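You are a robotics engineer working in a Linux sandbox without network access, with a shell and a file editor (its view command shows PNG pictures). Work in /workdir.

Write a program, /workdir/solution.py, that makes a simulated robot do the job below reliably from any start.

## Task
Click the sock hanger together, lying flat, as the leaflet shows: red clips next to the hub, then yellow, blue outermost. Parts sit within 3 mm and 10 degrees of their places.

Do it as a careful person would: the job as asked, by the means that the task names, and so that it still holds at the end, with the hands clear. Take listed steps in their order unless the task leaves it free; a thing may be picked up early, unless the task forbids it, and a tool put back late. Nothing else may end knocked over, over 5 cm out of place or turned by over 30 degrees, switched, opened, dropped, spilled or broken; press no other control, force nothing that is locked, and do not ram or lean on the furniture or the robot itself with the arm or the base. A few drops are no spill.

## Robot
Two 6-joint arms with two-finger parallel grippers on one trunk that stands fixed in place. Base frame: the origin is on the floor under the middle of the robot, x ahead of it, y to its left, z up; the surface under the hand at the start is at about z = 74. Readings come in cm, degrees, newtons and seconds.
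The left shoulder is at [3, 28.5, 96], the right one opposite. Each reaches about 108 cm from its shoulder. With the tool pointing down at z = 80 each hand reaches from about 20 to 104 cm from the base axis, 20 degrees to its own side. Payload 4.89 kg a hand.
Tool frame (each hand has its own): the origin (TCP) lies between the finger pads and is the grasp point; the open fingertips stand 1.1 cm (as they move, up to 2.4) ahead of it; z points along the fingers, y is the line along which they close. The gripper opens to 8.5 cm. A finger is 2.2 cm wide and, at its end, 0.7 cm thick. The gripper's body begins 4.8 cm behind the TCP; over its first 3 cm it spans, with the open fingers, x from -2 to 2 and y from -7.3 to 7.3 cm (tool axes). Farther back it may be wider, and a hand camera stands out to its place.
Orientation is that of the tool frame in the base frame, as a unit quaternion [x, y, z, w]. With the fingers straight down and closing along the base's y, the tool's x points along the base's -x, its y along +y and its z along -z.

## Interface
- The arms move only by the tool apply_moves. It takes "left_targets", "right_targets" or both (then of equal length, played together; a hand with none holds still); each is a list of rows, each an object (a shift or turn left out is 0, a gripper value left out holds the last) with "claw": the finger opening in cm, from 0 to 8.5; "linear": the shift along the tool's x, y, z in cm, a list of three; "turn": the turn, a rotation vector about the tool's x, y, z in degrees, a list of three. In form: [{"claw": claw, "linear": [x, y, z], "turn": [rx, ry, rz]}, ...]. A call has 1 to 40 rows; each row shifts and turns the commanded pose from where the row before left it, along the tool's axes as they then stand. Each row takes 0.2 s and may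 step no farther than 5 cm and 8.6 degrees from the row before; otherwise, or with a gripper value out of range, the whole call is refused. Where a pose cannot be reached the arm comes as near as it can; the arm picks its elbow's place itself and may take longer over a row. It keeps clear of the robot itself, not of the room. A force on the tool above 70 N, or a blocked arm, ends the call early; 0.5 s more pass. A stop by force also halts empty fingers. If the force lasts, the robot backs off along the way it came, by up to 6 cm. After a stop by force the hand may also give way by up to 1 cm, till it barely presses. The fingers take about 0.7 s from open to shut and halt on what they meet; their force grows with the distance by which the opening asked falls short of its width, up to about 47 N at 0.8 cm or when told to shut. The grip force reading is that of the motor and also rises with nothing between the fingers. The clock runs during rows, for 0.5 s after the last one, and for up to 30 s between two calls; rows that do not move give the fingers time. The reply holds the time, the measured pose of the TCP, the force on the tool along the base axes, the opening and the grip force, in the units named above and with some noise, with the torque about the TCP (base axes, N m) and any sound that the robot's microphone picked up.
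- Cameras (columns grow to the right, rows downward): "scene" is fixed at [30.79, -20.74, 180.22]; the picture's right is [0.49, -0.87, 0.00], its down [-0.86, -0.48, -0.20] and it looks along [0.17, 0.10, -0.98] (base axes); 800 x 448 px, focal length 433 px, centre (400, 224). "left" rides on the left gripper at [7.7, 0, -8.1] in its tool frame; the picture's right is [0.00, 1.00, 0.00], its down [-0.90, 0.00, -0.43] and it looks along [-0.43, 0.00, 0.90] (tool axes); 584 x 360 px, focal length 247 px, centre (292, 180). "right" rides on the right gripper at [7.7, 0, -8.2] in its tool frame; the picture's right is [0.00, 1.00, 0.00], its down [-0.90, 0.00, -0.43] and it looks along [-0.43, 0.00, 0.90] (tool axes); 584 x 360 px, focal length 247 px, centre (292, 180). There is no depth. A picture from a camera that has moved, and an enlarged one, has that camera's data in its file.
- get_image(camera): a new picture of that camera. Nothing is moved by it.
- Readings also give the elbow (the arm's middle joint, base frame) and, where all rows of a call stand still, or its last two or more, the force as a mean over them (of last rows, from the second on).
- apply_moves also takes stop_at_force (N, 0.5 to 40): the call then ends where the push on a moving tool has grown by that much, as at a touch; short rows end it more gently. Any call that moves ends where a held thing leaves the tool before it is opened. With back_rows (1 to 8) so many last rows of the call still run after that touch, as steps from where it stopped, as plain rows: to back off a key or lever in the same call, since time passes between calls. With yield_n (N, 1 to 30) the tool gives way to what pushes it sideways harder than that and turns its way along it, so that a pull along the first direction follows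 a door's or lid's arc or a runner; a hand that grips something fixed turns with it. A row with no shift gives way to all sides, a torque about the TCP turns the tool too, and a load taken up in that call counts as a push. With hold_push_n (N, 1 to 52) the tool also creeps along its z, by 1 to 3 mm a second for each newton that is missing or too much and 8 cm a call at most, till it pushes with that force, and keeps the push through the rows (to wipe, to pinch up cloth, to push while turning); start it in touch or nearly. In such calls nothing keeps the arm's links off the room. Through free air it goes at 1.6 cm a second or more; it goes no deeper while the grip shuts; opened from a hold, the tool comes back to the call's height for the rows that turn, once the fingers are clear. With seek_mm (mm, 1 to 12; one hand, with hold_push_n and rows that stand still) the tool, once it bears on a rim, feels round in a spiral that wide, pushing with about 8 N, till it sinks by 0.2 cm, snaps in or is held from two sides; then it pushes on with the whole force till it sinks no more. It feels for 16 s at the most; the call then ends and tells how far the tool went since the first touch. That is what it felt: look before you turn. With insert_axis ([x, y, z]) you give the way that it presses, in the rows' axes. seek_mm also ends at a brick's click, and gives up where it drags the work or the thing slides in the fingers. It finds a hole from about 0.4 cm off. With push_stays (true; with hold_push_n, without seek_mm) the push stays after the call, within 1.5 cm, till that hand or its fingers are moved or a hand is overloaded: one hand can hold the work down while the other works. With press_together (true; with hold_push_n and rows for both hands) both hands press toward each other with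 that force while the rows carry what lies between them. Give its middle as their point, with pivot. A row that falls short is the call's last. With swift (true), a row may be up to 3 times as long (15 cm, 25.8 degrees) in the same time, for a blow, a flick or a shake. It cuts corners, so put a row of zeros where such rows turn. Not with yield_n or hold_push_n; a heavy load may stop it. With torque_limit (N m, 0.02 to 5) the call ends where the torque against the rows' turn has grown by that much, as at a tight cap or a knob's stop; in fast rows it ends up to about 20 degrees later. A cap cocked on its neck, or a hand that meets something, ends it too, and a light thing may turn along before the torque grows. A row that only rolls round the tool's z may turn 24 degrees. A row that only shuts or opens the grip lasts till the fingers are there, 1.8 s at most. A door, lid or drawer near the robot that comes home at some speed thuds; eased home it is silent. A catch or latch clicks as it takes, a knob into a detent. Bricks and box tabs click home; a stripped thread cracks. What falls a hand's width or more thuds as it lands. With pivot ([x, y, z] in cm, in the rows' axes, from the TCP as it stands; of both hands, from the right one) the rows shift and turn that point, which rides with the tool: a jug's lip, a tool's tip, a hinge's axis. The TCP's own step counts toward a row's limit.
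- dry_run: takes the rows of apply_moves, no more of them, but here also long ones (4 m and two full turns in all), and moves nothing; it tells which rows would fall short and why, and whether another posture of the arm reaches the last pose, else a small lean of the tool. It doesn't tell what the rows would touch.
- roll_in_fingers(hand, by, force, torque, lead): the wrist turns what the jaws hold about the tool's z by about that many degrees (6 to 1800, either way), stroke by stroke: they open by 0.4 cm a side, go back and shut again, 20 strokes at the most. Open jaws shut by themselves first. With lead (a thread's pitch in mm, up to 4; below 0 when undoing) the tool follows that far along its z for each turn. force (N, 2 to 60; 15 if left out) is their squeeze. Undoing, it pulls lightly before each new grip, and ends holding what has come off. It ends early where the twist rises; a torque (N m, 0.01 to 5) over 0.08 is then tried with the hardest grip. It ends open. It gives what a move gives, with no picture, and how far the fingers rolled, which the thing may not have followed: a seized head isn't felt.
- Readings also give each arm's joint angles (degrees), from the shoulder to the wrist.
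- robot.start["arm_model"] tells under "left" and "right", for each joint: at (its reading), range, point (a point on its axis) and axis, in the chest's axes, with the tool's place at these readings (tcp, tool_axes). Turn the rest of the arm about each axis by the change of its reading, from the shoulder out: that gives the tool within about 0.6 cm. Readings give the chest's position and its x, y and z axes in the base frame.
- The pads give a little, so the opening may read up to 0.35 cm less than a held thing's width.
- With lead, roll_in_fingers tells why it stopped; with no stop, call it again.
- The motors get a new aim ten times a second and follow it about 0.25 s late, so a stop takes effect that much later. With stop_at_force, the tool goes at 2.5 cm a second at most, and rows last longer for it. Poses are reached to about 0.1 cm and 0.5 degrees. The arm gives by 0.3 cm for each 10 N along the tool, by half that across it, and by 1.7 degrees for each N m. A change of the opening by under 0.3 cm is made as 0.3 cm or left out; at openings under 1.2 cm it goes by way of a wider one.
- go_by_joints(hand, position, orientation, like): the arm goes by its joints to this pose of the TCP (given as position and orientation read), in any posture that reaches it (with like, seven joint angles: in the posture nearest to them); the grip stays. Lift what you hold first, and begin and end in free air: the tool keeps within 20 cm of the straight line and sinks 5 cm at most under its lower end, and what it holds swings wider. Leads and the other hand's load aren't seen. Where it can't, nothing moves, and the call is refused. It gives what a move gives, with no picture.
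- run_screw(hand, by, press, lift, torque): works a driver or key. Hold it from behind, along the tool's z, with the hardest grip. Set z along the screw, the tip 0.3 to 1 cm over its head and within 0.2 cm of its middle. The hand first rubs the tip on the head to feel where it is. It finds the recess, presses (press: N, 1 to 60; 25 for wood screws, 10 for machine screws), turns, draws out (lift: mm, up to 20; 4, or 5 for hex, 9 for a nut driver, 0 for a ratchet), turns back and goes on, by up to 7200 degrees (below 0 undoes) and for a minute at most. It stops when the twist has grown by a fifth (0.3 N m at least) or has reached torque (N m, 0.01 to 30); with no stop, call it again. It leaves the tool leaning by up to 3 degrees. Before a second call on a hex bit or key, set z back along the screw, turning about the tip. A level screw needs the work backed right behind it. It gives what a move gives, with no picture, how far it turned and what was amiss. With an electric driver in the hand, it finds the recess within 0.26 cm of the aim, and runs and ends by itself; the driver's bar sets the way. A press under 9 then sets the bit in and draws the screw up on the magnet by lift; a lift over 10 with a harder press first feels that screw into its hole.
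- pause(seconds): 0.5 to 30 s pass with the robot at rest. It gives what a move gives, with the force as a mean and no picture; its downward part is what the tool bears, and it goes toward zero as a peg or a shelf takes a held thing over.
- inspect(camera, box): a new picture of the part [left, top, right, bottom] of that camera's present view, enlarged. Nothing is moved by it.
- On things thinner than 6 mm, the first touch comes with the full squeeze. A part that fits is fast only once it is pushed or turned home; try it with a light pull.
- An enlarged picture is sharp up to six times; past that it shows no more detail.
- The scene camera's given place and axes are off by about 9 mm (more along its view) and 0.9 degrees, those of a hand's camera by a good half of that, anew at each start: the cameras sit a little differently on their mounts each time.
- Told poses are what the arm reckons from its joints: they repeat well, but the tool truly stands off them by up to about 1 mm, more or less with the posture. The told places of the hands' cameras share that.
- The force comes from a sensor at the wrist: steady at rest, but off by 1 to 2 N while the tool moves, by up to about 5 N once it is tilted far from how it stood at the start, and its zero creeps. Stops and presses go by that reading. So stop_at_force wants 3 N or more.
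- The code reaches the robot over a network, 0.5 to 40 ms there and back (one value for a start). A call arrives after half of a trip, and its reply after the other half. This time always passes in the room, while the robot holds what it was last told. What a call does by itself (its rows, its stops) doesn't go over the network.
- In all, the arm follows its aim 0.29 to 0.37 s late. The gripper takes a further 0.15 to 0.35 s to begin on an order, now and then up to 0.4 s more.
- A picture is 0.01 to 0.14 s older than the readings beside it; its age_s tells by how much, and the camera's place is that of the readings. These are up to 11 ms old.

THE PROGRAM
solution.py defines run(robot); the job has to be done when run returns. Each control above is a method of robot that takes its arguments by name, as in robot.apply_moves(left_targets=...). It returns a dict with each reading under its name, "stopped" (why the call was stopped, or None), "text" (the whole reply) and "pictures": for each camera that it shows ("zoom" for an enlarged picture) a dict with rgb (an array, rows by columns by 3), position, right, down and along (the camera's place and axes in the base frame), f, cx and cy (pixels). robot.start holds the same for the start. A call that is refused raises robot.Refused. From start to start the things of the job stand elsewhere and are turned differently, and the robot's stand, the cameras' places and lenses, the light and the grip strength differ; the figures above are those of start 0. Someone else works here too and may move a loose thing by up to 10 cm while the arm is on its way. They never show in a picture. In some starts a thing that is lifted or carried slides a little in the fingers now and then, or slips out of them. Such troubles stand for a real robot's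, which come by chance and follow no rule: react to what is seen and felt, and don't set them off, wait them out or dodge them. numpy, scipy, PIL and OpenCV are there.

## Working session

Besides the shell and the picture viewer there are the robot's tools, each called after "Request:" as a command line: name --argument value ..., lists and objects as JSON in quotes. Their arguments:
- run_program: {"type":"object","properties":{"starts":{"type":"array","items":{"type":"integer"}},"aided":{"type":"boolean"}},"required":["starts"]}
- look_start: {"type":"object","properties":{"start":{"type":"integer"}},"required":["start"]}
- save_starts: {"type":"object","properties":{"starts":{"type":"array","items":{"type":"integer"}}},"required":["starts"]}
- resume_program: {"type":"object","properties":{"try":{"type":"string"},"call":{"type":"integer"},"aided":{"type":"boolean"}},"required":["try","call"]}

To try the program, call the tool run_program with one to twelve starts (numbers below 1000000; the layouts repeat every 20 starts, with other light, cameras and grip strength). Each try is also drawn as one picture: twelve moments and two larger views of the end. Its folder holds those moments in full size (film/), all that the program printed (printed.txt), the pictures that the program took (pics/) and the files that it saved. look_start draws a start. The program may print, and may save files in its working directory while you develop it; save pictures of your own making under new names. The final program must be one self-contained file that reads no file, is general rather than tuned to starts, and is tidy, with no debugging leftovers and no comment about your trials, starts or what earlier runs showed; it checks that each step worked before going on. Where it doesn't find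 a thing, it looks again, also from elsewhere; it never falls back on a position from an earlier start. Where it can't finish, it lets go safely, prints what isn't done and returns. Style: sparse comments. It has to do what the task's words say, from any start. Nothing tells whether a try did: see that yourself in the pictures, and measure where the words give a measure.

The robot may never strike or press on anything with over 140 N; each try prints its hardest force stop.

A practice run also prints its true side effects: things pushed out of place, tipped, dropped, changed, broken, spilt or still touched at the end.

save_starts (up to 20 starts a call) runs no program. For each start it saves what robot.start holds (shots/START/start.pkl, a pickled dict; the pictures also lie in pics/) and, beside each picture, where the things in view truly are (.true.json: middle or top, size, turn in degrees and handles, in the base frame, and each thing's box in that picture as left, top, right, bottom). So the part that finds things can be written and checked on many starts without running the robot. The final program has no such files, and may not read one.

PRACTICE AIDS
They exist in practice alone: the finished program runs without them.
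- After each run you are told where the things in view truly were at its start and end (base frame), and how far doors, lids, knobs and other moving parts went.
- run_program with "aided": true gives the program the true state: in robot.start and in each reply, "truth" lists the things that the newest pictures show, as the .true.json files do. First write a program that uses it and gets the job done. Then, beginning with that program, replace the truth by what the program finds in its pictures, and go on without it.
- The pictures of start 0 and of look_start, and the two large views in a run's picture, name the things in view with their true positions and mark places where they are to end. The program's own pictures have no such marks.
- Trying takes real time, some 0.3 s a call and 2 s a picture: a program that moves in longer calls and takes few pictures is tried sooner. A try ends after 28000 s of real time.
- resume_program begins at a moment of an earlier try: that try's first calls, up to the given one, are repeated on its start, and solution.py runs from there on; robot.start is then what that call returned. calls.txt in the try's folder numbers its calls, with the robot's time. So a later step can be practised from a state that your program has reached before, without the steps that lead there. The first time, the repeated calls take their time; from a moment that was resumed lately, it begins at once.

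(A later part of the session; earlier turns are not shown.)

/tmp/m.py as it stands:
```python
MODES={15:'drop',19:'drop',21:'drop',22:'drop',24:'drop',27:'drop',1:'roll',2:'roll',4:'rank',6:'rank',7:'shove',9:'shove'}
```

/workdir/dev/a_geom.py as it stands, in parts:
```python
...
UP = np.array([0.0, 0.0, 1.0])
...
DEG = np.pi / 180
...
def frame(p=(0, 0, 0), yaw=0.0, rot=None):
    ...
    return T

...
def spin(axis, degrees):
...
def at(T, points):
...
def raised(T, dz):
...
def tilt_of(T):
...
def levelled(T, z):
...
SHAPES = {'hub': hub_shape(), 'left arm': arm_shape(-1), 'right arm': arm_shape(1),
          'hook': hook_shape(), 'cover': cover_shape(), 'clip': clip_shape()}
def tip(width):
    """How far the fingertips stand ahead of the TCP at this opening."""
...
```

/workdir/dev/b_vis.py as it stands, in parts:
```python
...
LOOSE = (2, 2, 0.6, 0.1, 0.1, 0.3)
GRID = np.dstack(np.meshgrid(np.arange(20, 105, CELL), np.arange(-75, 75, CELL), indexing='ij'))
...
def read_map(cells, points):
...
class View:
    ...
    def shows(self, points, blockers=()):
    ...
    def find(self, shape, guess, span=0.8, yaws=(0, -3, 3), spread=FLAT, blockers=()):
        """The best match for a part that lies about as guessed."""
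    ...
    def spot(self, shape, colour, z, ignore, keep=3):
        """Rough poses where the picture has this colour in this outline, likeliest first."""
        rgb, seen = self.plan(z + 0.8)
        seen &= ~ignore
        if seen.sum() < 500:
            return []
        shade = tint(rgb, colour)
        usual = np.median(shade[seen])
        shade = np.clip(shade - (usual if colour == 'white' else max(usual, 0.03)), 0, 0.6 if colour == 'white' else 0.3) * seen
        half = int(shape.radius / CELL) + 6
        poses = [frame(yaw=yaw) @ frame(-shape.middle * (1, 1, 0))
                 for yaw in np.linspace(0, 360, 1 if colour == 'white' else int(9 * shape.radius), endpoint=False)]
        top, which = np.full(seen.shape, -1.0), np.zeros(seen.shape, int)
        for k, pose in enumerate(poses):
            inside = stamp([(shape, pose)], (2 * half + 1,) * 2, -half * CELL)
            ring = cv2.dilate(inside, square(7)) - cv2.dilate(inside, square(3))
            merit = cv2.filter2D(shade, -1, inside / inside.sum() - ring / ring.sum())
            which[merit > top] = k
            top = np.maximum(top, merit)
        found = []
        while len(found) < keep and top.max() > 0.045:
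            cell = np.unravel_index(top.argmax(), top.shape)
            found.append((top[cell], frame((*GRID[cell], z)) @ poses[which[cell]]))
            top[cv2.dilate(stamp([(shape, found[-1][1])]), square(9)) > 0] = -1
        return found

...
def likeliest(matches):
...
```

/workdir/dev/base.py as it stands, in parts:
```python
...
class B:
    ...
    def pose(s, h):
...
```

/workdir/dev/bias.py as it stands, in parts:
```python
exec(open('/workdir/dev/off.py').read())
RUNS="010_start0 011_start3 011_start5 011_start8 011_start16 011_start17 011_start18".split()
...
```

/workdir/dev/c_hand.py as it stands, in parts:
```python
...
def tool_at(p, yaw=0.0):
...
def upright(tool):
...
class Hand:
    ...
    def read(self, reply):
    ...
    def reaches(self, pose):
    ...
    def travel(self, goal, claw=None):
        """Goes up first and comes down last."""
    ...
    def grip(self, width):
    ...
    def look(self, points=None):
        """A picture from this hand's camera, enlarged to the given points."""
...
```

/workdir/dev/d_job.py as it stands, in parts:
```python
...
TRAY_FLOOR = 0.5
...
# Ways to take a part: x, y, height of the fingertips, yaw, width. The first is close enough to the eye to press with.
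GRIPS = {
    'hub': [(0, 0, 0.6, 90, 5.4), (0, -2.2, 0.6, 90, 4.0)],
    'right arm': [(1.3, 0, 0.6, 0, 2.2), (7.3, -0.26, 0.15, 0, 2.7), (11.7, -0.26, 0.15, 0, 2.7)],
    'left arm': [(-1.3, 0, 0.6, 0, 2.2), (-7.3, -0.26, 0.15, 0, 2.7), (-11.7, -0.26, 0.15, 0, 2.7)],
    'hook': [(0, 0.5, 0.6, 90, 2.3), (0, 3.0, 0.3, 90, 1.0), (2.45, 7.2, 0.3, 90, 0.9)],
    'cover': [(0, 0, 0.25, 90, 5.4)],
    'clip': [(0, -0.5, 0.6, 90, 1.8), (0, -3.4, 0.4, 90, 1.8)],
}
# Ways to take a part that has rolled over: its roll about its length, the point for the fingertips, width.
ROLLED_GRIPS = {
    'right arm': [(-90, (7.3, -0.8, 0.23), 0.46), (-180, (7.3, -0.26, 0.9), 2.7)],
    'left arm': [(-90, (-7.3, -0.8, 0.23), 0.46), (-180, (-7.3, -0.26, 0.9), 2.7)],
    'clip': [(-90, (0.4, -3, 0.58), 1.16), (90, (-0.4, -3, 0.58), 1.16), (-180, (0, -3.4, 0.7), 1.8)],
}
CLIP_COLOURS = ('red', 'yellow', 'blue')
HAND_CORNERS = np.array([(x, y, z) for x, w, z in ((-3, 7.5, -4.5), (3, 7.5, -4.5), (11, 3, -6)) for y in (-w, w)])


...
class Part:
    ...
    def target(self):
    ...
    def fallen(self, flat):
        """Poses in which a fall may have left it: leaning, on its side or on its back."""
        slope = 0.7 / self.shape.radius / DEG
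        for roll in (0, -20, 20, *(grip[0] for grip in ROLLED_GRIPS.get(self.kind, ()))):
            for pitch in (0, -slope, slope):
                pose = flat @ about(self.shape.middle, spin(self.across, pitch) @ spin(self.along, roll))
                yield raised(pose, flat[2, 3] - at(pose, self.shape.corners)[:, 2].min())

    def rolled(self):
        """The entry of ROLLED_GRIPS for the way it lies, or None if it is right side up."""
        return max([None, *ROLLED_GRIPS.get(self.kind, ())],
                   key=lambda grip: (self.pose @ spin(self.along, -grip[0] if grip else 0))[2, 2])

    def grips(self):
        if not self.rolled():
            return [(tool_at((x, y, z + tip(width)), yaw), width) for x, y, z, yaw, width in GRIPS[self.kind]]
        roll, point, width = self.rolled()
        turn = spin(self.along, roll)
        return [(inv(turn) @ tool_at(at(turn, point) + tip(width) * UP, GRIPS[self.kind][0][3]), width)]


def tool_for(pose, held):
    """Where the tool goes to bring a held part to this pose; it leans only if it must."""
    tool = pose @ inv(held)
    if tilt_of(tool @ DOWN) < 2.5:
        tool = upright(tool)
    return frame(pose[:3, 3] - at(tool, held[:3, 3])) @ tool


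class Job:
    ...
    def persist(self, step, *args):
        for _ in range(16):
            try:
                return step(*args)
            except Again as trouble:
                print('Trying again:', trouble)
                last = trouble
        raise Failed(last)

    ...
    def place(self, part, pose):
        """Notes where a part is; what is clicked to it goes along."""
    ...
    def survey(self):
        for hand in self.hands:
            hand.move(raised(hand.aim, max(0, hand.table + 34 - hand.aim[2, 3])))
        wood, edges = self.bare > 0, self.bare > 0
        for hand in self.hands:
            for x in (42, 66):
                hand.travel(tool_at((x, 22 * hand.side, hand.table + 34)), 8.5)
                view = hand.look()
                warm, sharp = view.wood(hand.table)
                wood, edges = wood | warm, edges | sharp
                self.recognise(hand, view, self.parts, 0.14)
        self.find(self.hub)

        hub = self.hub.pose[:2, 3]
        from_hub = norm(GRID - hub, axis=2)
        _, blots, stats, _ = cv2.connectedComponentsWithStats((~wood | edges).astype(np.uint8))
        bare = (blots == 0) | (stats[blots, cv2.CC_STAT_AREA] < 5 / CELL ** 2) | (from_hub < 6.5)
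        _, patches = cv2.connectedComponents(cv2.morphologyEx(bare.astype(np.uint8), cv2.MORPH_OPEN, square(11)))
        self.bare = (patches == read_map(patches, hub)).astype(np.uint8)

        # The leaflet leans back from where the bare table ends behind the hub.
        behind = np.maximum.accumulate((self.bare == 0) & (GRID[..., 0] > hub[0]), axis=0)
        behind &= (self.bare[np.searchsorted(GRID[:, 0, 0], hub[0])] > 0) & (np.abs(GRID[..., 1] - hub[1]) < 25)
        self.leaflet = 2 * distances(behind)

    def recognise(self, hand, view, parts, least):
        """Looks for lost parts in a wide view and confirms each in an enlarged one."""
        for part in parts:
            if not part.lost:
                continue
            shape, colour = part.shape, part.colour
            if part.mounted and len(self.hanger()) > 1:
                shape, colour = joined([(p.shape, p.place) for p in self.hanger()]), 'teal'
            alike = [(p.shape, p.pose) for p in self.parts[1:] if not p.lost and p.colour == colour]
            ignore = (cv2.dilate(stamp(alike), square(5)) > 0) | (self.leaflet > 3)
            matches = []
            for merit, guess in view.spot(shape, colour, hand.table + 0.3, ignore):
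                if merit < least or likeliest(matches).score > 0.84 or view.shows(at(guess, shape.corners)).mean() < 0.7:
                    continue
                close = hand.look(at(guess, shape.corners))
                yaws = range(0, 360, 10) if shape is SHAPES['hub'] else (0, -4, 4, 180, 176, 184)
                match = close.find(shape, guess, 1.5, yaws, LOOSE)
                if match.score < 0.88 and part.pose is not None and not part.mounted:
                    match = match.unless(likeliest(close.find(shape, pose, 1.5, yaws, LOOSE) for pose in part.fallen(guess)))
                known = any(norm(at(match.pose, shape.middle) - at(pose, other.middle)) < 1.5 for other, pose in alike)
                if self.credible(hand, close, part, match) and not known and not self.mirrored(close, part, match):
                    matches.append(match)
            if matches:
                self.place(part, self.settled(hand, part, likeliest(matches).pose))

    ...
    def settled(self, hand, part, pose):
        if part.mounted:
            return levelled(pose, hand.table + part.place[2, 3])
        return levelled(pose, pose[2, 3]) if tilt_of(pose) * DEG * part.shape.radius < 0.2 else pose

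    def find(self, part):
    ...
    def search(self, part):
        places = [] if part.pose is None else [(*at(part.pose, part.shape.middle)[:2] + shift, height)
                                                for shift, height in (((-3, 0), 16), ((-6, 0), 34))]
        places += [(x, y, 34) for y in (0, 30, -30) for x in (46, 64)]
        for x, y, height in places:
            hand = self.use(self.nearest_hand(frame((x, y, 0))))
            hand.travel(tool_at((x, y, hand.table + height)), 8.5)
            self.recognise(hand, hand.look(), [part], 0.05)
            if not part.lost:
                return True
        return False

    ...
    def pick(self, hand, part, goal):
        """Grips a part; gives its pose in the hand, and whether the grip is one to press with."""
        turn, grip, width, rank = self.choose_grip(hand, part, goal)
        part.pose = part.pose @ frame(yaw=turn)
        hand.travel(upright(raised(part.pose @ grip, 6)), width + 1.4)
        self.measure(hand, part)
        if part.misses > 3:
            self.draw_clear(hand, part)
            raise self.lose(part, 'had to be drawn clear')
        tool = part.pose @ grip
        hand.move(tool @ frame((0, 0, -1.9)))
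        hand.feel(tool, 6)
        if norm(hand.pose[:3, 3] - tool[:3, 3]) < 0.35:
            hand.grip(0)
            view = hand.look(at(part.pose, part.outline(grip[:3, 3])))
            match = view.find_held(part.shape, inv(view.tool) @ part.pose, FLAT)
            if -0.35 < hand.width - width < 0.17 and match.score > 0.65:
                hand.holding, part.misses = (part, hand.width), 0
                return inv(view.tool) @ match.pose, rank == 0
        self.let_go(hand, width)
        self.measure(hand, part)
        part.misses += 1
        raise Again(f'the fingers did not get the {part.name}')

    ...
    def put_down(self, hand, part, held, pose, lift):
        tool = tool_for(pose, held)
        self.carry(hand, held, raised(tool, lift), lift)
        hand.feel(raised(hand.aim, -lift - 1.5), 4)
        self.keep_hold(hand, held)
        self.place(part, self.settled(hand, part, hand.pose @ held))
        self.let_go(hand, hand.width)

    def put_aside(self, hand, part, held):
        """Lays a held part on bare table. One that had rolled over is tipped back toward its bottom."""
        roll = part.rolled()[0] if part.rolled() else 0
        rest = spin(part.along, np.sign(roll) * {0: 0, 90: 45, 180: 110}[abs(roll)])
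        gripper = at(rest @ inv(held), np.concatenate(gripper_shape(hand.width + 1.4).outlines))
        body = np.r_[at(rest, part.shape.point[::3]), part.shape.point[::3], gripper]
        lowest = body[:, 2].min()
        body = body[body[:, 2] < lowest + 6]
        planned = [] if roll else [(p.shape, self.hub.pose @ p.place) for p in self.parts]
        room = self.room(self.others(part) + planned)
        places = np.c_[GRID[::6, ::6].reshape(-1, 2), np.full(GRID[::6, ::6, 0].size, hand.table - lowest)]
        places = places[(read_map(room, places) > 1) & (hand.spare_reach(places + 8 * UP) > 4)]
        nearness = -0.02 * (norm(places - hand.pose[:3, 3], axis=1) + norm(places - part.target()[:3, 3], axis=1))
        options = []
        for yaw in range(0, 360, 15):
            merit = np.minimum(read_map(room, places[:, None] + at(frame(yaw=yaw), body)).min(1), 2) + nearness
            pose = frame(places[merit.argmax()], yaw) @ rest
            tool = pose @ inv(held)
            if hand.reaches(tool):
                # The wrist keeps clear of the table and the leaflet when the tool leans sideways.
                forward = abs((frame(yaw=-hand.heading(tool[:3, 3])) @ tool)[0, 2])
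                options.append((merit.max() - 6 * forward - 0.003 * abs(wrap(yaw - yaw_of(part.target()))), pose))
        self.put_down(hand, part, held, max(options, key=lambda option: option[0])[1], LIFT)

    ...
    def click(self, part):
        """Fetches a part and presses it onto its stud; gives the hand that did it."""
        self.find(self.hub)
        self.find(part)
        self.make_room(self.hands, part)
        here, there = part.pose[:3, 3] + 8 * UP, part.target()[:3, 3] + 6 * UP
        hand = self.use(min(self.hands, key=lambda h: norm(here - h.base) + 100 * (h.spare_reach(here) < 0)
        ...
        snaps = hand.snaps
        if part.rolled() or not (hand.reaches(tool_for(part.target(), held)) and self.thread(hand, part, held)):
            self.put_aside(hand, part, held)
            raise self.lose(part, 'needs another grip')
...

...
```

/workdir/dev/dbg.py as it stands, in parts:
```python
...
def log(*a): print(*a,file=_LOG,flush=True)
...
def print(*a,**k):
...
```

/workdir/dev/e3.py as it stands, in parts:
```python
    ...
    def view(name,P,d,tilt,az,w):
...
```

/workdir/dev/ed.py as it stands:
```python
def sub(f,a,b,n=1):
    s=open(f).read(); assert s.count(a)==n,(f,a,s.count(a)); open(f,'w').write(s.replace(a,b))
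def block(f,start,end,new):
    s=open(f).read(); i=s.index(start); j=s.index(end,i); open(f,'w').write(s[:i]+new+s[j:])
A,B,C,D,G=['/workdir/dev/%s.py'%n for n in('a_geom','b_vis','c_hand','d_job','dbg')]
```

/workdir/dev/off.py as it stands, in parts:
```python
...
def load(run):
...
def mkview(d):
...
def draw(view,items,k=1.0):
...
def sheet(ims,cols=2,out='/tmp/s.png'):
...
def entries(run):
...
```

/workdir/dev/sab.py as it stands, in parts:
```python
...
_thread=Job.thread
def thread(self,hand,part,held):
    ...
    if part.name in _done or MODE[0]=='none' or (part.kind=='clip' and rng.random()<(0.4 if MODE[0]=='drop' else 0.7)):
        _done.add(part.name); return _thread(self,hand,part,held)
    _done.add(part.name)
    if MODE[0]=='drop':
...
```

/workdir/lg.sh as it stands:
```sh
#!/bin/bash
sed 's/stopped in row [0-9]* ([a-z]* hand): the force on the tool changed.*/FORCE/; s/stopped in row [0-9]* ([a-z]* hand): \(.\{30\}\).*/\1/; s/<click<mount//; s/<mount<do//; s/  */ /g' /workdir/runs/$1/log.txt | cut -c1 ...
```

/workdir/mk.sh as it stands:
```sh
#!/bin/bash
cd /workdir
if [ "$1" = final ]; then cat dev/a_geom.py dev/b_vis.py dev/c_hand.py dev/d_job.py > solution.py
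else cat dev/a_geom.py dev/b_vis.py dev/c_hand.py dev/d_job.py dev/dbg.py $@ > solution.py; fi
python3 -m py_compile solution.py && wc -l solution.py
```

```bash
cd /workdir && python3 - <<'E'
import re,glob
for f in sorted(glob.glob('runs/0*/log.txt')):
    L=open(f).read().split('\n'); n=0; kind=None; t0=0
    for i,l in enumerate(L):
        m=re.search(r'pick held (.+?) score ([\d.]+)',l)
        if m and float(m[2])>0.65: n+=1; kind=m[1]; t0=L[i-1].split()[0]
        if 'left the tool' in l and l.startswith('    t'): print(f.split('/')[1],'lift',n,kind,t0,l.split()[0],l.split()[2],re.search(r'row \d+',l)[0], re.search(r' w [\d.]+',l)[0])
E
W=160 ./lg.sh 014_start6 | grep -B12 'slipped out' | grep -v let_go | head -50
```

```text
011_start8 lift 3 left arm t161 t163 move<carry<thread row 5  w 0.0
012_start14 lift 2 right arm t143 t144 move<carry<thread row 6  w 0.0
012_start15 lift 1 right arm t97 t99 move<carry<thread row 8  w 0.0
013_start19 lift 5 left arm t192 t195 move<carry<thread row 9  w 0.0
014_start19 lift 24 clip t722 t771 grip<pick<click row 2  w 0.0
014_start21 lift 27 clip t870 t871 move<carry<put_down row 3  w 0.0
014_start24 lift 4 left arm t207 t210 move<thread<click row 14  w 0.0
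014_start24 lift 5 left arm t231 t232 move<carry<thread row 5  w 0.0
014_start24 lift 17 clip t625 t627 move<carry<put_down row 3  w 0.0
014_start27 lift 9 cover t331 t335 move<carry<thread row 15  w 1.8
014_start7 lift 4 left arm t200 t202 move<carry<thread row 7  w 0.0
014_start9 lift 3 left arm t223 t225 move<carry<thread row 7  w 0.0
 t100 l move<calibrate<do [53.51 -1.25 81.41] yaw -0 miss [0.01 0. 0.01] F [ 0.2 -0.2 -0.9] w 0.0 
calibrated left [0.44 -0.06 0.42 | 0.5 -0.2 0.0] table 74.04
 t104 l move<travel<pick [60.5 30.64 83.3 ] yaw 1 miss [ 0.14 -0.04 0.01] F [-0.2 -0.5 -0.2] w 4.09 
 ov027 measure right arm score 0.93 n 337 moved [-0.45 0.14 -0.00 | 0.0 0.0 0.1] at [52.66 30.9 74.53] yaw 1.9 tilt 0.0
 ov028 measure right arm score 0.68 n 350 moved [-0.18 0.12 0.01 | -0.2 -0.7 0.0] at [52.94 30.89 74.05] yaw 1.8 tilt 0.7
 t106 l move<pick<click [59.93 30.85 79.02] yaw 1 miss [-0.04 -0.02 0.06] F [-0.3 0.4 0.3] w 4.09 
 t109 l feel<pick<click [59.98 30.84 77.07] yaw 2 miss [ 0.01 -0.03 0.01] F [0.3 0.1 0.1] w 4.09 
 t110 l grip<pick<click [59.98 30.85 77.08] yaw 2 miss [ 0.01 -0.02 0.02] F [0.1 0.1 0. ] w 2.71 
 ov029 pick held right arm score 0.90 n 125 moved [-0.01 0.08 0.00 | 0.0 -0.0 -0.1]
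 t116 l move<carry<thread [56.46 -9.58 79.82] yaw -114 miss [0.05 0.02 0.05] F [ 0.1 0.2 -1.1] w 0.82 
>>> Trying again: the right arm slipped out
--
 ov046 mirrored left arm score 0.47 n 394 moved [-0.07 -0.12 0.18 | 0.9 -1.1 -0.8] at [ 53.64 -16.13 74.21] yaw -112.5 tilt 2.3
 t138 r move<travel<pick [56.13 -9.5 82.87] yaw 68 miss [-0.02 0. -0.11] F [-0.7 0.1 0.1] w 4.12 
 ov047 measure right arm score 0.72 n 363 moved [0.08 0.03 -0.01 | 0.1 0.2 -0.1] at [59.12 -2.77 74.47] yaw -111.8 tilt 0.3
 ov048 measure right arm score 0.66 n 305 moved [-0.01 -0.00 0.01 | -0.1 -0.3 0.0] at [59.12 -2.67 73.99] yaw -111.7 tilt 0.3
 ov049 measure right arm score 0.90 n 368 moved [0.00 0.04 0.02 | 0.9 -0.1 -0.1] at [59.16 -2.7 74.9 ] yaw -111.8 tilt 3.4
 t140 r move<pick<click [56.02 -9.6 78.87] yaw 68 miss [-0.06 -0.01 -0.03] F [ 0.1 -0.9 0.5] w 4.12 
 t142 r feel<pick<click [56.09 -9.5 77.01] yaw 68 miss [-0.04 -0.01 0.01] F [ 0. -0.6 -1.2] w 4.12 
 t145 r grip<pick<click [56.08 -9.5 77.01] yaw 68 miss [-0.05 -0.01 0.01] F [ 0.1 -0.6 -1.2] w 2.67 
 ov050 pick held right arm score 0.92 n 124 moved [-0.01 -0.05 0.00 | -0.1 -0.1 0.1]
 t147 r move<carry<thread [54.63 -3.35 79.74] yaw 65 miss [ 0. -0. -0.04] F [ 0.4 -0.9 -1. ] w 0.82 
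>>> Trying again: the right arm slipped out
--
 CHECK right arm True
MOUNTED right arm real 231
 t206 l move<travel<pick [60.94 36.38 82.66] yaw 1 miss [-0.13 -0.02 0.05] F [0.4 0.1 0. ] w 4.09 
 ov077 measure left arm score 0.92 n 350 moved [-0.97 -0.13 -0.01 | 0.0 0.0 0.4] at [67.48 36.77 74.53] yaw 1.8 tilt 0.0
 ov078 measure left arm score 0.73 n 400 moved [-0.50 -0.13 0.01 | -0.3 0.2 0.5] at [67.95 36.77 74.05] yaw 1.9 tilt 0.3
 t208 l move<pick<click [60.07 36.25 79.03] yaw 2 miss [-0.12 -0.03 0.08] F [0.3 0.1 0.2] w 4.09 
 t211 l feel<pick<click [60.1 36.25 77.11] yaw 2 miss [-0.09 -0.03 0.06] F [0.4 0.2 0.2] w 4.09 
 t213 l grip<pick<click [60.1 36.25 77.12] yaw 2 miss [-0.09 -0.03 0.07] F [0.3 0.1 0. ] w 2.67 
 ov079 pick held left arm score 0.85 n 128 moved [0.00 0.06 0.01 | -0.0 0.1 0.1]
 t218 l move<carry<thread [58.27 4.89 79.82] yaw -115 miss [-0.03 0.01 -0.01] F [ 0.6 0.6 -0.6] w 0.82 
>>> Trying again: the left arm slipped out
```

```bash
cd /workdir && python3 - <<'E'
import json
d=json.load(open('shots/0/pics/000_scene.true.json'))
for t in (d if isinstance(d,list) else d.get('things',d)): print(t['name'],t['size'])
E
cat > /tmp/g.py <<'E'
exec(open('/workdir/dev/off.py').read())
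def grounded(v,shape,pose,z):
    c=at(pose,shape.corners); low=c[c[:,2].argmin()]; ray=at(pose,shape.middle)-v.pose[:3,3]
    return frame(ray*(z-low[2])/ray[2])@pose
shape=SHAPES['clip']; P=Part('c','clip','yellow',Part('hub','hub','white'))
ims=[]
for run,ns in (('014_start22',(239,243,246)),('014_start24',(419,426,433)),('014_start27',(225,254))):
    E=entries(run)
    for e in E:
        if e['n'] not in ns: continue
        v=mkview(e['d']); T=e['d']['table']
        prev=[x for x in E if x['n']==e['n']-1][0]
        res=[]
        # flat guess from the logged origin and a sweep of yaws
        best=None
        rgbs=v.spot(shape,'yellow',T+0.3,np.zeros(GRID.shape[:2],bool))
        g=rgbs[0][1]
        ms=[v.find(shape,p,1.5,(0,-4,4,180,176,184),LOOSE) for p in P.fallen(g)]
        ms.sort(key=lambda m:-m.evidence)
        print(run,e['n'],'logged',e['score'],np.round(e['pose'][:3,3],2))
        for m in ms[:2]:
            low=lambda m: at(m.pose,shape.corners)[:,2].min()-T
            s='   free %.2f ev %.1f tilt %.0f low %.2f |'%(m.score,m.evidence,tilt_of(m.pose),low(m))
            for z in (0,0.5):
                k=v.find(shape,grounded(v,shape,m.pose,T+z),0.4,(0,),(2,2,0.6,0.1,0.1,0.3))
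                s+=' z%.1f: %.2f ev %.1f tilt %.0f low %.2f |'%(z,k.score,k.evidence,tilt_of(k.pose),low(k))
                if z==0 and m is ms[0]: ims.append(draw(v,[(shape,k.pose,())]))
            print(s)
sheet([cv2.resize(i,(584,360)) for i in ims],2)
E
python3 /tmp/g.py
```

```text
hanger hub [7.0, 7.0, 2.1]
left hanger arm [17.0, 2.7, 1.4]
right hanger arm [17.0, 2.7, 1.4]
hanger hook [5.8, 11.2, 1.4]
hub cover [5.4, 5.4, 1.0]
red sock clip [1.8, 7.9, 1.2]
yellow sock clip [1.8, 7.9, 1.2]
blue sock clip [1.8, 7.9, 1.2]
red sock clip [1.8, 7.9, 1.2]
yellow sock clip [1.8, 7.9, 1.2]
blue sock clip [1.8, 7.9, 1.2]
grey clip tray [19.0, 28.0, 1.1]
grey arm tray [19.0, 28.0, 1.1]
sock hanger leaflet [42.0, 19.3, 26.5]
014_start22 239 logged 0.86 [ 46.63 -10.49  75.17]
   free 0.87 ev 6.2 tilt 90 low 0.24 | z0.0: 0.87 ev 6.0 tilt 90 low 0.24 | z0.5: 0.87 ev 6.0 tilt 90 low 0.24 |
   free 0.82 ev 6.1 tilt 88 low 0.45 | z0.0: 0.87 ev 6.8 tilt 88 low 0.30 | z0.5: 0.87 ev 6.8 tilt 88 low 0.31 |
014_start22 243 logged 0.89 [ 46.6  -10.26  75.18]
   free 0.86 ev 6.1 tilt 91 low 0.27 | z0.0: 0.85 ev 6.0 tilt 91 low 0.27 | z0.5: 0.85 ev 6.0 tilt 91 low 0.27 |
   free 0.85 ev 6.0 tilt 91 low 0.27 | z0.0: 0.85 ev 6.0 tilt 91 low 0.27 | z0.5: 0.85 ev 6.0 tilt 91 low 0.27 |
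014_start22 246 logged 0.87 [ 46.56 -10.26  75.17]
   free 0.88 ev 6.5 tilt 90 low 0.48 | z0.0: 0.86 ev 6.2 tilt 90 low 0.24 | z0.5: 0.86 ev 6.1 tilt 90 low 0.24 |
   free 0.88 ev 6.4 tilt 90 low 0.24 | z0.0: 0.86 ev 6.2 tilt 90 low 0.24 | z0.5: 0.87 ev 6.2 tilt 90 low 0.24 |
014_start24 419 logged 0.9 [ 60.12 -10.08  75.38]
   free 0.91 ev 6.9 tilt 90 low 0.21 | z0.0: 0.87 ev 6.4 tilt 89 low 0.23 | z0.5: 0.90 ev 6.8 tilt 90 low 0.20 |
   free 0.90 ev 6.8 tilt 90 low 0.20 | z0.0: 0.87 ev 6.4 tilt 89 low 0.23 | z0.5: 0.90 ev 6.8 tilt 90 low 0.20 |
014_start24 426 logged 0.84 [60.29 -9.92 75.51]
   free 0.82 ev 5.8 tilt 89 low 0.11 | z0.0: 0.88 ev 6.3 tilt 90 low 0.36 | z0.5: 0.88 ev 6.3 tilt 90 low 0.36 |
   free 0.84 ev 5.7 tilt 90 low 0.49 | z0.0: 0.86 ev 6.0 tilt 90 low 0.40 | z0.5: 0.87 ev 6.2 tilt 90 low 0.40 |
014_start24 433 logged 0.84 [60.01 -9.79 75.51]
   free 0.89 ev 6.6 tilt 89 low 0.16 | z0.0: 0.86 ev 6.3 tilt 89 low 0.21 | z0.5: 0.84 ev 6.4 tilt 90 low 0.40 |
   free 0.84 ev 6.4 tilt 90 low 0.39 | z0.0: 0.84 ev 6.3 tilt 90 low 0.39 | z0.5: 0.86 ev 6.3 tilt 89 low 0.21 |
014_start27 225 logged 0.88 [47.36 13.9  77.67]
   free 0.87 ev 6.9 tilt 164 low 0.54 | z0.0: 0.88 ev 7.2 tilt 163 low 0.50 | z0.5: 0.87 ev 7.0 tilt 163 low 0.52 |
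   free 0.82 ev 6.2 tilt 13 low 0.57 | z0.0: 0.84 ev 6.3 tilt 14 low 0.50 | z0.5: 0.83 ev 6.2 tilt 14 low 0.53 |
014_start27 254 logged 0.91 [47.67 13.02 77.48]
   free 0.92 ev 7.7 tilt 166 low 0.58 | z0.0: 0.91 ev 7.6 tilt 165 low 0.55 | z0.5: 0.91 ev 7.6 tilt 165 low 0.58 |
   free 0.85 ev 6.8 tilt 11 low 0.59 | z0.0: 0.85 ev 6.4 tilt 15 low -0.00 | z0.5: 0.83 ev 6.2 tilt 12 low 0.57 |
```

View /tmp/s.png

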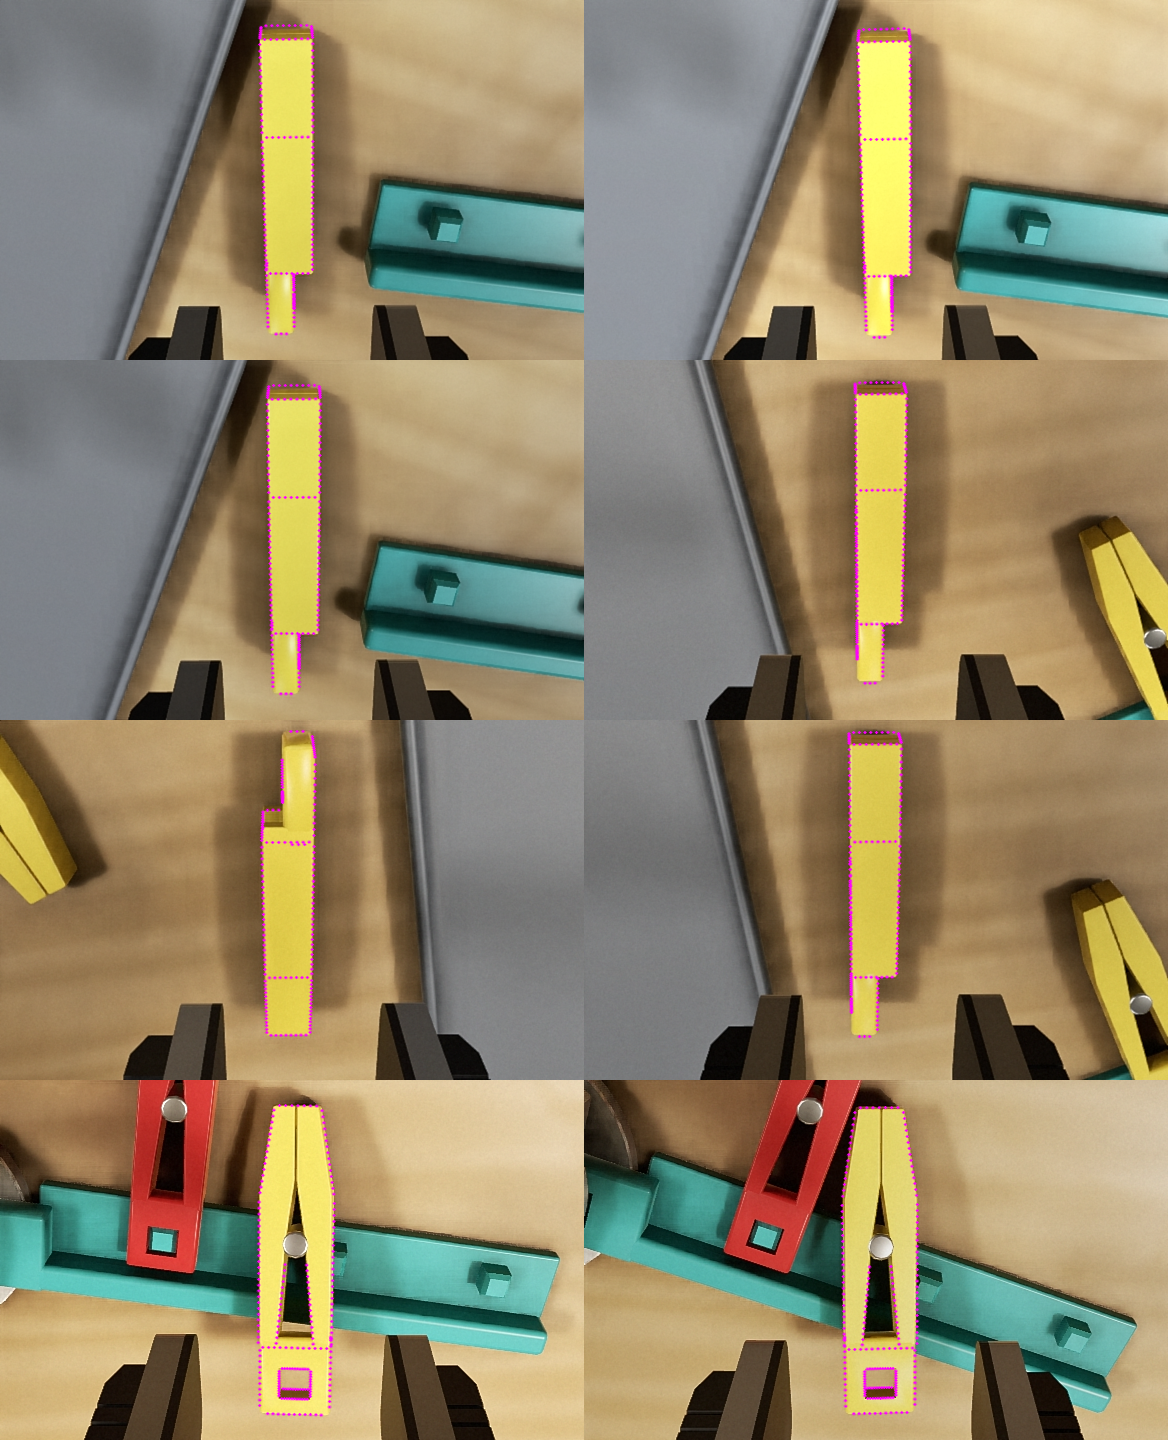

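```bash
cd /workdir && python3 - <<'E'
exec(open('/workdir/dev/ed.py').read())
block(D,"GRIPS = {","CLIP_COLOURS",'''GRIPS = {
    'hub': [(0, 0, 0.6, 90, 5.4), (0, -2.2, 0.6, 90, 4.0)],
    'right arm': [(1.3, 0, 0.6, 0, 2.2), (7.25, 0.7, 0.62, 0, 0.76), (11.75, 0.7, 0.62, 0, 0.76)],
    'left arm': [(-1.3, 0, 0.6, 0, 2.2), (-7.25, 0.7, 0.62, 0, 0.76), (-11.75, 0.7, 0.62, 0, 0.76)],
    'hook': [(0, 0.5, 0.6, 90, 2.3), (0, 3.0, 0.3, 90, 1.0), (2.45, 7.2, 0.3, 90, 0.9)],
    'cover': [(0, 0, 0.25, 90, 5.4)],
    'clip': [(0, -0.5, 0.6, 90, 1.8), (0, -3.4, 0.4, 90, 1.8), (0, -3.07, 0.3, 0, 7.87)],
}
# For a part that has rolled over: its roll about its length, the roll from which it falls onto the next face,
# and its grip: the point for the fingertips, yaw, width.
ROLLED = {
    'right arm': [(-90, -45, (7.3, -0.7, 0.23), 0, 0.46), (-180, -110, (7.3, -0.26, 0.9), 0, 2.7)],
    'left arm': [(-90, -45, (-7.3, -0.7, 0.23), 0, 0.46), (-180, -110, (-7.3, -0.26, 0.9), 0, 2.7)],
    'clip': [(-90, -45, (0.3, -3, 0.58), 90, 1.18), (90, 45, (-0.3, -3, 0.58), 90, 1.18),
             (-180, -110, (0, -3.07, 0.9), 0, 7.87)],
}
''')
sub(D,"*(grip[0] for grip in ROLLED_GRIPS.get(self.kind, ()))","*(way[0] for way in ROLLED.get(self.kind, ()))")
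block(D,"    def rolled(self):","def tool_for(",'''    def rolled(self):
        """The entry of ROLLED for the way it lies, or None if it is right side up."""
        return max([None, *ROLLED.get(self.kind, ())],
                   key=lambda way: (self.pose @ spin(self.along, -way[0] if way else 0))[2, 2])

    def grips(self):
        if not self.rolled():
            return [(tool_at((x, y, z + tip(width)), yaw), width) for x, y, z, yaw, width in GRIPS[self.kind]]
        roll, _, point, yaw, width = self.rolled()
        turn = spin(self.along, roll)
        return [(inv(turn) @ tool_at(at(turn, point) + tip(width) * UP, yaw), width)]


''')
sub(D,"self.recognise(hand, view, self.parts, 0.14)","self.recognise(hand, view, self.parts, False)")
sub(D,"self.recognise(hand, hand.look(), [part], 0.05)","self.recognise(hand, hand.look(), [part], True)")
sub(D,"def recognise(self, hand, view, parts, least):","def recognise(self, hand, view, parts, thorough):")
sub(D,"""                if merit < least or likeliest(matches).score > 0.84 or view.shows(at(guess, shape.corners)).mean() < 0.7:
                    continue
""","""                if likeliest(matches).score > 0.84 or merit < 0.14 and not thorough:
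                    break
                if view.shows(at(guess, shape.corners)).mean() < 0.7:
                    continue
""")
sub(D,"if match.score < 0.88 and part.pose is not None and not part.mounted:","if match.score < 0.88 and thorough and not part.mounted:")
sub(B,"top.max() > 0.045","top.max() > 0.05")
sub(D,"""        return levelled(pose, pose[2, 3]) if tilt_of(pose) * DEG * part.shape.radius < 0.2 else pose
""","""        if tilt_of(pose) * DEG * part.shape.radius < 0.2:
            return levelled(pose, pose[2, 3])
        # One view tells distance poorly, so a part that is not flat is slid along the line of sight onto its support.
        low = min(at(pose, part.shape.corners), key=lambda corner: corner[2])
        height = low[2] - hand.table
        height -= TRAY_FLOOR * (height > 0.35 and not read_map(self.bare, low))
        sight = at(pose, part.shape.middle) - (hand.pose @ hand.mount)[:3, 3]
        return frame(-sight * height / sight[2]) @ pose if abs(height) < 0.65 else pose
""")
sub(D,"hand.travel(upright(raised(part.pose @ grip, 6)), width + 1.4)","hand.travel(upright(raised(part.pose @ grip, 6)), min(8.5, width + 1.4))")
sub(D,"        self.place(part, self.settled(hand, part, hand.pose @ held))\n","        self.place(part, levelled(hand.pose @ held, hand.table + part.place[2, 3]) if part.mounted else pose)\n")
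sub(D,"""        roll = part.rolled()[0] if part.rolled() else 0
        rest = spin(part.along, np.sign(roll) * {0: 0, 90: 45, 180: 110}[abs(roll)])
""","""        roll = part.rolled()[1] if part.rolled() else 0
        rest = spin(part.along, roll)
        if (rest @ inv(held))[2, 0] < -0.7:  # the camera would be underneath
            rest = inv(rest)
""")
sub(D,"""        if part.rolled() or not (hand.reaches(tool_for(part.target(), held)) and self.thread(hand, part, held)):
""","""        usable = not part.rolled() and hand.width < 7 and hand.reaches(tool_for(part.target(), held))
        if not (usable and self.thread(hand, part, held)):
""")
sub(D,"        if part.misses > 3:\n","        if part.misses >= max(4, 2 * len(part.grips())):\n")
sub(D,"for _ in range(16):","for _ in range(20):")
E
grep -n ROLLED_GRIPS dev/*.py; grep -n 'left the tool\|held thing' runs/012_start15/calls.txt; head -5 runs/012_start15/calls.txt;  awk 'NR>60 && NR<76' runs/012_start15/calls.txt | cut -c1-200; ls shots
```

```text
dev/sab.py:25:    if MODE[0]=='roll' and part.kind in ROLLED_GRIPS:
1 2.0 s apply_moves
2 3.5 s apply_moves
3 5.8 s apply_moves
4 5.9 s get_image
5 6.1 s inspect
61 109.4 s apply_moves
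62 109.5 s get_image
63 110.3 s inspect
64 110.6 s inspect
65 110.8 s inspect
66 113.5 s apply_moves
67 113.6 s get_image
68 114.4 s inspect
69 114.7 s inspect
70 117.4 s apply_moves
71 117.5 s get_image
72 118.3 s inspect
73 118.6 s inspect
74 122.1 s apply_moves
75 122.1 s get_image
0
1
10
11
12
13
14
15
16
17
18
19
2
3
4
5
6
7
8
9
```

```bash
cd /workdir && python3 - <<'E'
exec(open('/workdir/dev/ed.py').read())
sub(D,"        self.place(part, levelled(hand.pose @ held, hand.table + part.place[2, 3]) if part.mounted else pose)\n","        self.place(part, self.settled(hand, part, hand.pose @ held))\n")
S='/workdir/dev/sab.py'
block(S,"    if MODE[0]=='roll'","    return _thread(self,hand,part,held)\nJob.thread","")
E
cat > dev/resume.py <<'E'


class _Proxy:
    def __init__(self,robot,start): self._r,self.start=robot,start
    def __getattr__(self,k): return getattr(self._r,k)
_init0=Job.__init__
def _i0(self,robot):
    _init0(self,_Proxy(robot,_pickle.load(open('/workdir/shots/15/start.pkl','rb'))))
    r=robot.pause(seconds=0.5)
    for h in self.hands: h.read(r); h.aim=h.pose
Job.__init__=_i0
E
./mk.sh dev/resume.py; awk 'NR>50 && NR<63' runs/012_start15/calls.txt | cut -c1-200; ./lg.sh 012_start15 | grep -A6 'held thing'
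```

```text
1297 solution.py
51 94.8 s apply_moves
52 96.8 s apply_moves
53 96.8 s inspect
54 99.1 s apply_moves
55 100.8 s apply_moves
56 103.0 s apply_moves
57 105.3 s apply_moves
58 105.3 s get_image
59 106.1 s inspect
60 106.3 s inspect
61 109.4 s apply_moves
62 109.5 s get_image
 t99 l move<carry<thread [41. 21.47 81.66] yaw -19 miss [-4.6 28.13 1.5 ] F [0. 0. 0.5] w 0.0 the held thing left the tool; 
 t101 l let_go<keep_hold<carry [41. 21.47 81.65] yaw -19 miss [ 0. 0. -0.01] F [-0.2 -0.1 0.3] w 3.2 
 t103 l move<let_go<keep_hold [40.97 21.47 87.65] yaw -19 miss [-0.03 0. -0.01] F [-0.1 0.4 -0.2] w 3.2 
>>> Trying again: the right arm slipped out
 t105 l move<travel<find [43.57 19.26 89.97] yaw -0 miss [-0. 0.01 0. ] F [-0.6 1. 0.1] w 8.5 
 ov025 recognise right arm score 0.43 n 393 moved [14.57 -1.34 -0.06 | 0.1 4.5 179.3] at [52.77 28.16 74.21] yaw 179.3 tilt 2.9
 ov026 recognise right arm score 0.28 n 367 moved [1.73 -0.63 -0.21 | 0.4 -0.1 2.3] at [49.68 28.37 74.05] yaw 2.3 tilt 0.4
```

Request:
resume_program --try "012_start15" --call 61

```text
start 15: the program ran to its end; ended at 533 s after 246 calls; force stops 0; side effects: none; picture: runs/015_start15/film.png
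truly, at the start (base frame, cm): hanger hub middle [47.1, -0.5, 75.0], turned -83.0 degrees; left hanger arm middle [45.8, 36.3, 75.2], turned 2.0 degrees; right hanger arm middle [45.6, 30.9, 75.2], turned 2.0 degrees; hanger hook middle [51.9, 25.2, 75.2], turned -88.0 degrees; hub cover middle [38.4, 24.9, 75.0], turned -88.0 degrees; red sock clip middle [55.7, -26.3, 75.1], turned -86.0 degrees; yellow sock clip middle [43.5, -37.6, 75.1], turned -86.0 degrees; blue sock clip middle [43.1, -32.4, 75.1], turned -86.0 degrees; red sock clip middle [56.5, -36.6, 75.1], turned -86.0 degrees; yellow sock clip middle [42.7, -27.2, 75.1], turned -86.0 degrees; blue sock clip middle [56.1, -31.4, 75.1], turned -86.0 degrees; grey arm tray middle [45.8, 30.3, 74.5], turned -88.0 degrees; sock hanger leaflet middle [77.7, -9.2, 87.3], turned -84.0 degrees; grey clip tray middle [48.4, -32.0, 74.5], turned -86.0 degrees
truly, at the end (base frame, cm): hanger hub middle [47.0, -0.6, 75.1], turned -83.0 degrees; left hanger arm middle [45.8, 8.7, 74.7], turned -84.0 degrees; right hanger arm middle [48.1, -10.0, 74.7], turned -82.0 degrees; hanger hook middle [53.8, 0.2, 74.7], turned -83.0 degrees; hub cover middle [47.0, -0.6, 76.0], turned -175.0 degrees; red sock clip middle [44.1, -8.2, 74.6], turned -82.0 degrees; yellow sock clip middle [41.9, 10.5, 74.6], turned -84.0 degrees; blue sock clip middle [41.5, 15.0, 74.6], turned -84.0 degrees; red sock clip middle [42.4, 6.0, 74.6], turned -84.0 degrees; yellow sock clip middle [44.8, -12.7, 74.6], turned -82.0 degrees; blue sock clip middle [45.5, -17.2, 74.6], turned -81.0 degrees; grey clip tray middle [48.4, -32.0, 74.5], turned -86.0 degrees; grey arm tray middle [45.8, 30.3, 74.5], turned -88.0 degrees
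Trying again: the right arm needs another grip
The hanger is clicked together.
```

```bash
cd /workdir && echo "MODES={15:'drop',19:'drop',22:'drop',24:'drop',27:'drop',6:'rank'}" > /tmp/m.py; ./mk.sh dev/sab.py /tmp/m.py
```

```text
1330 solution.py
```

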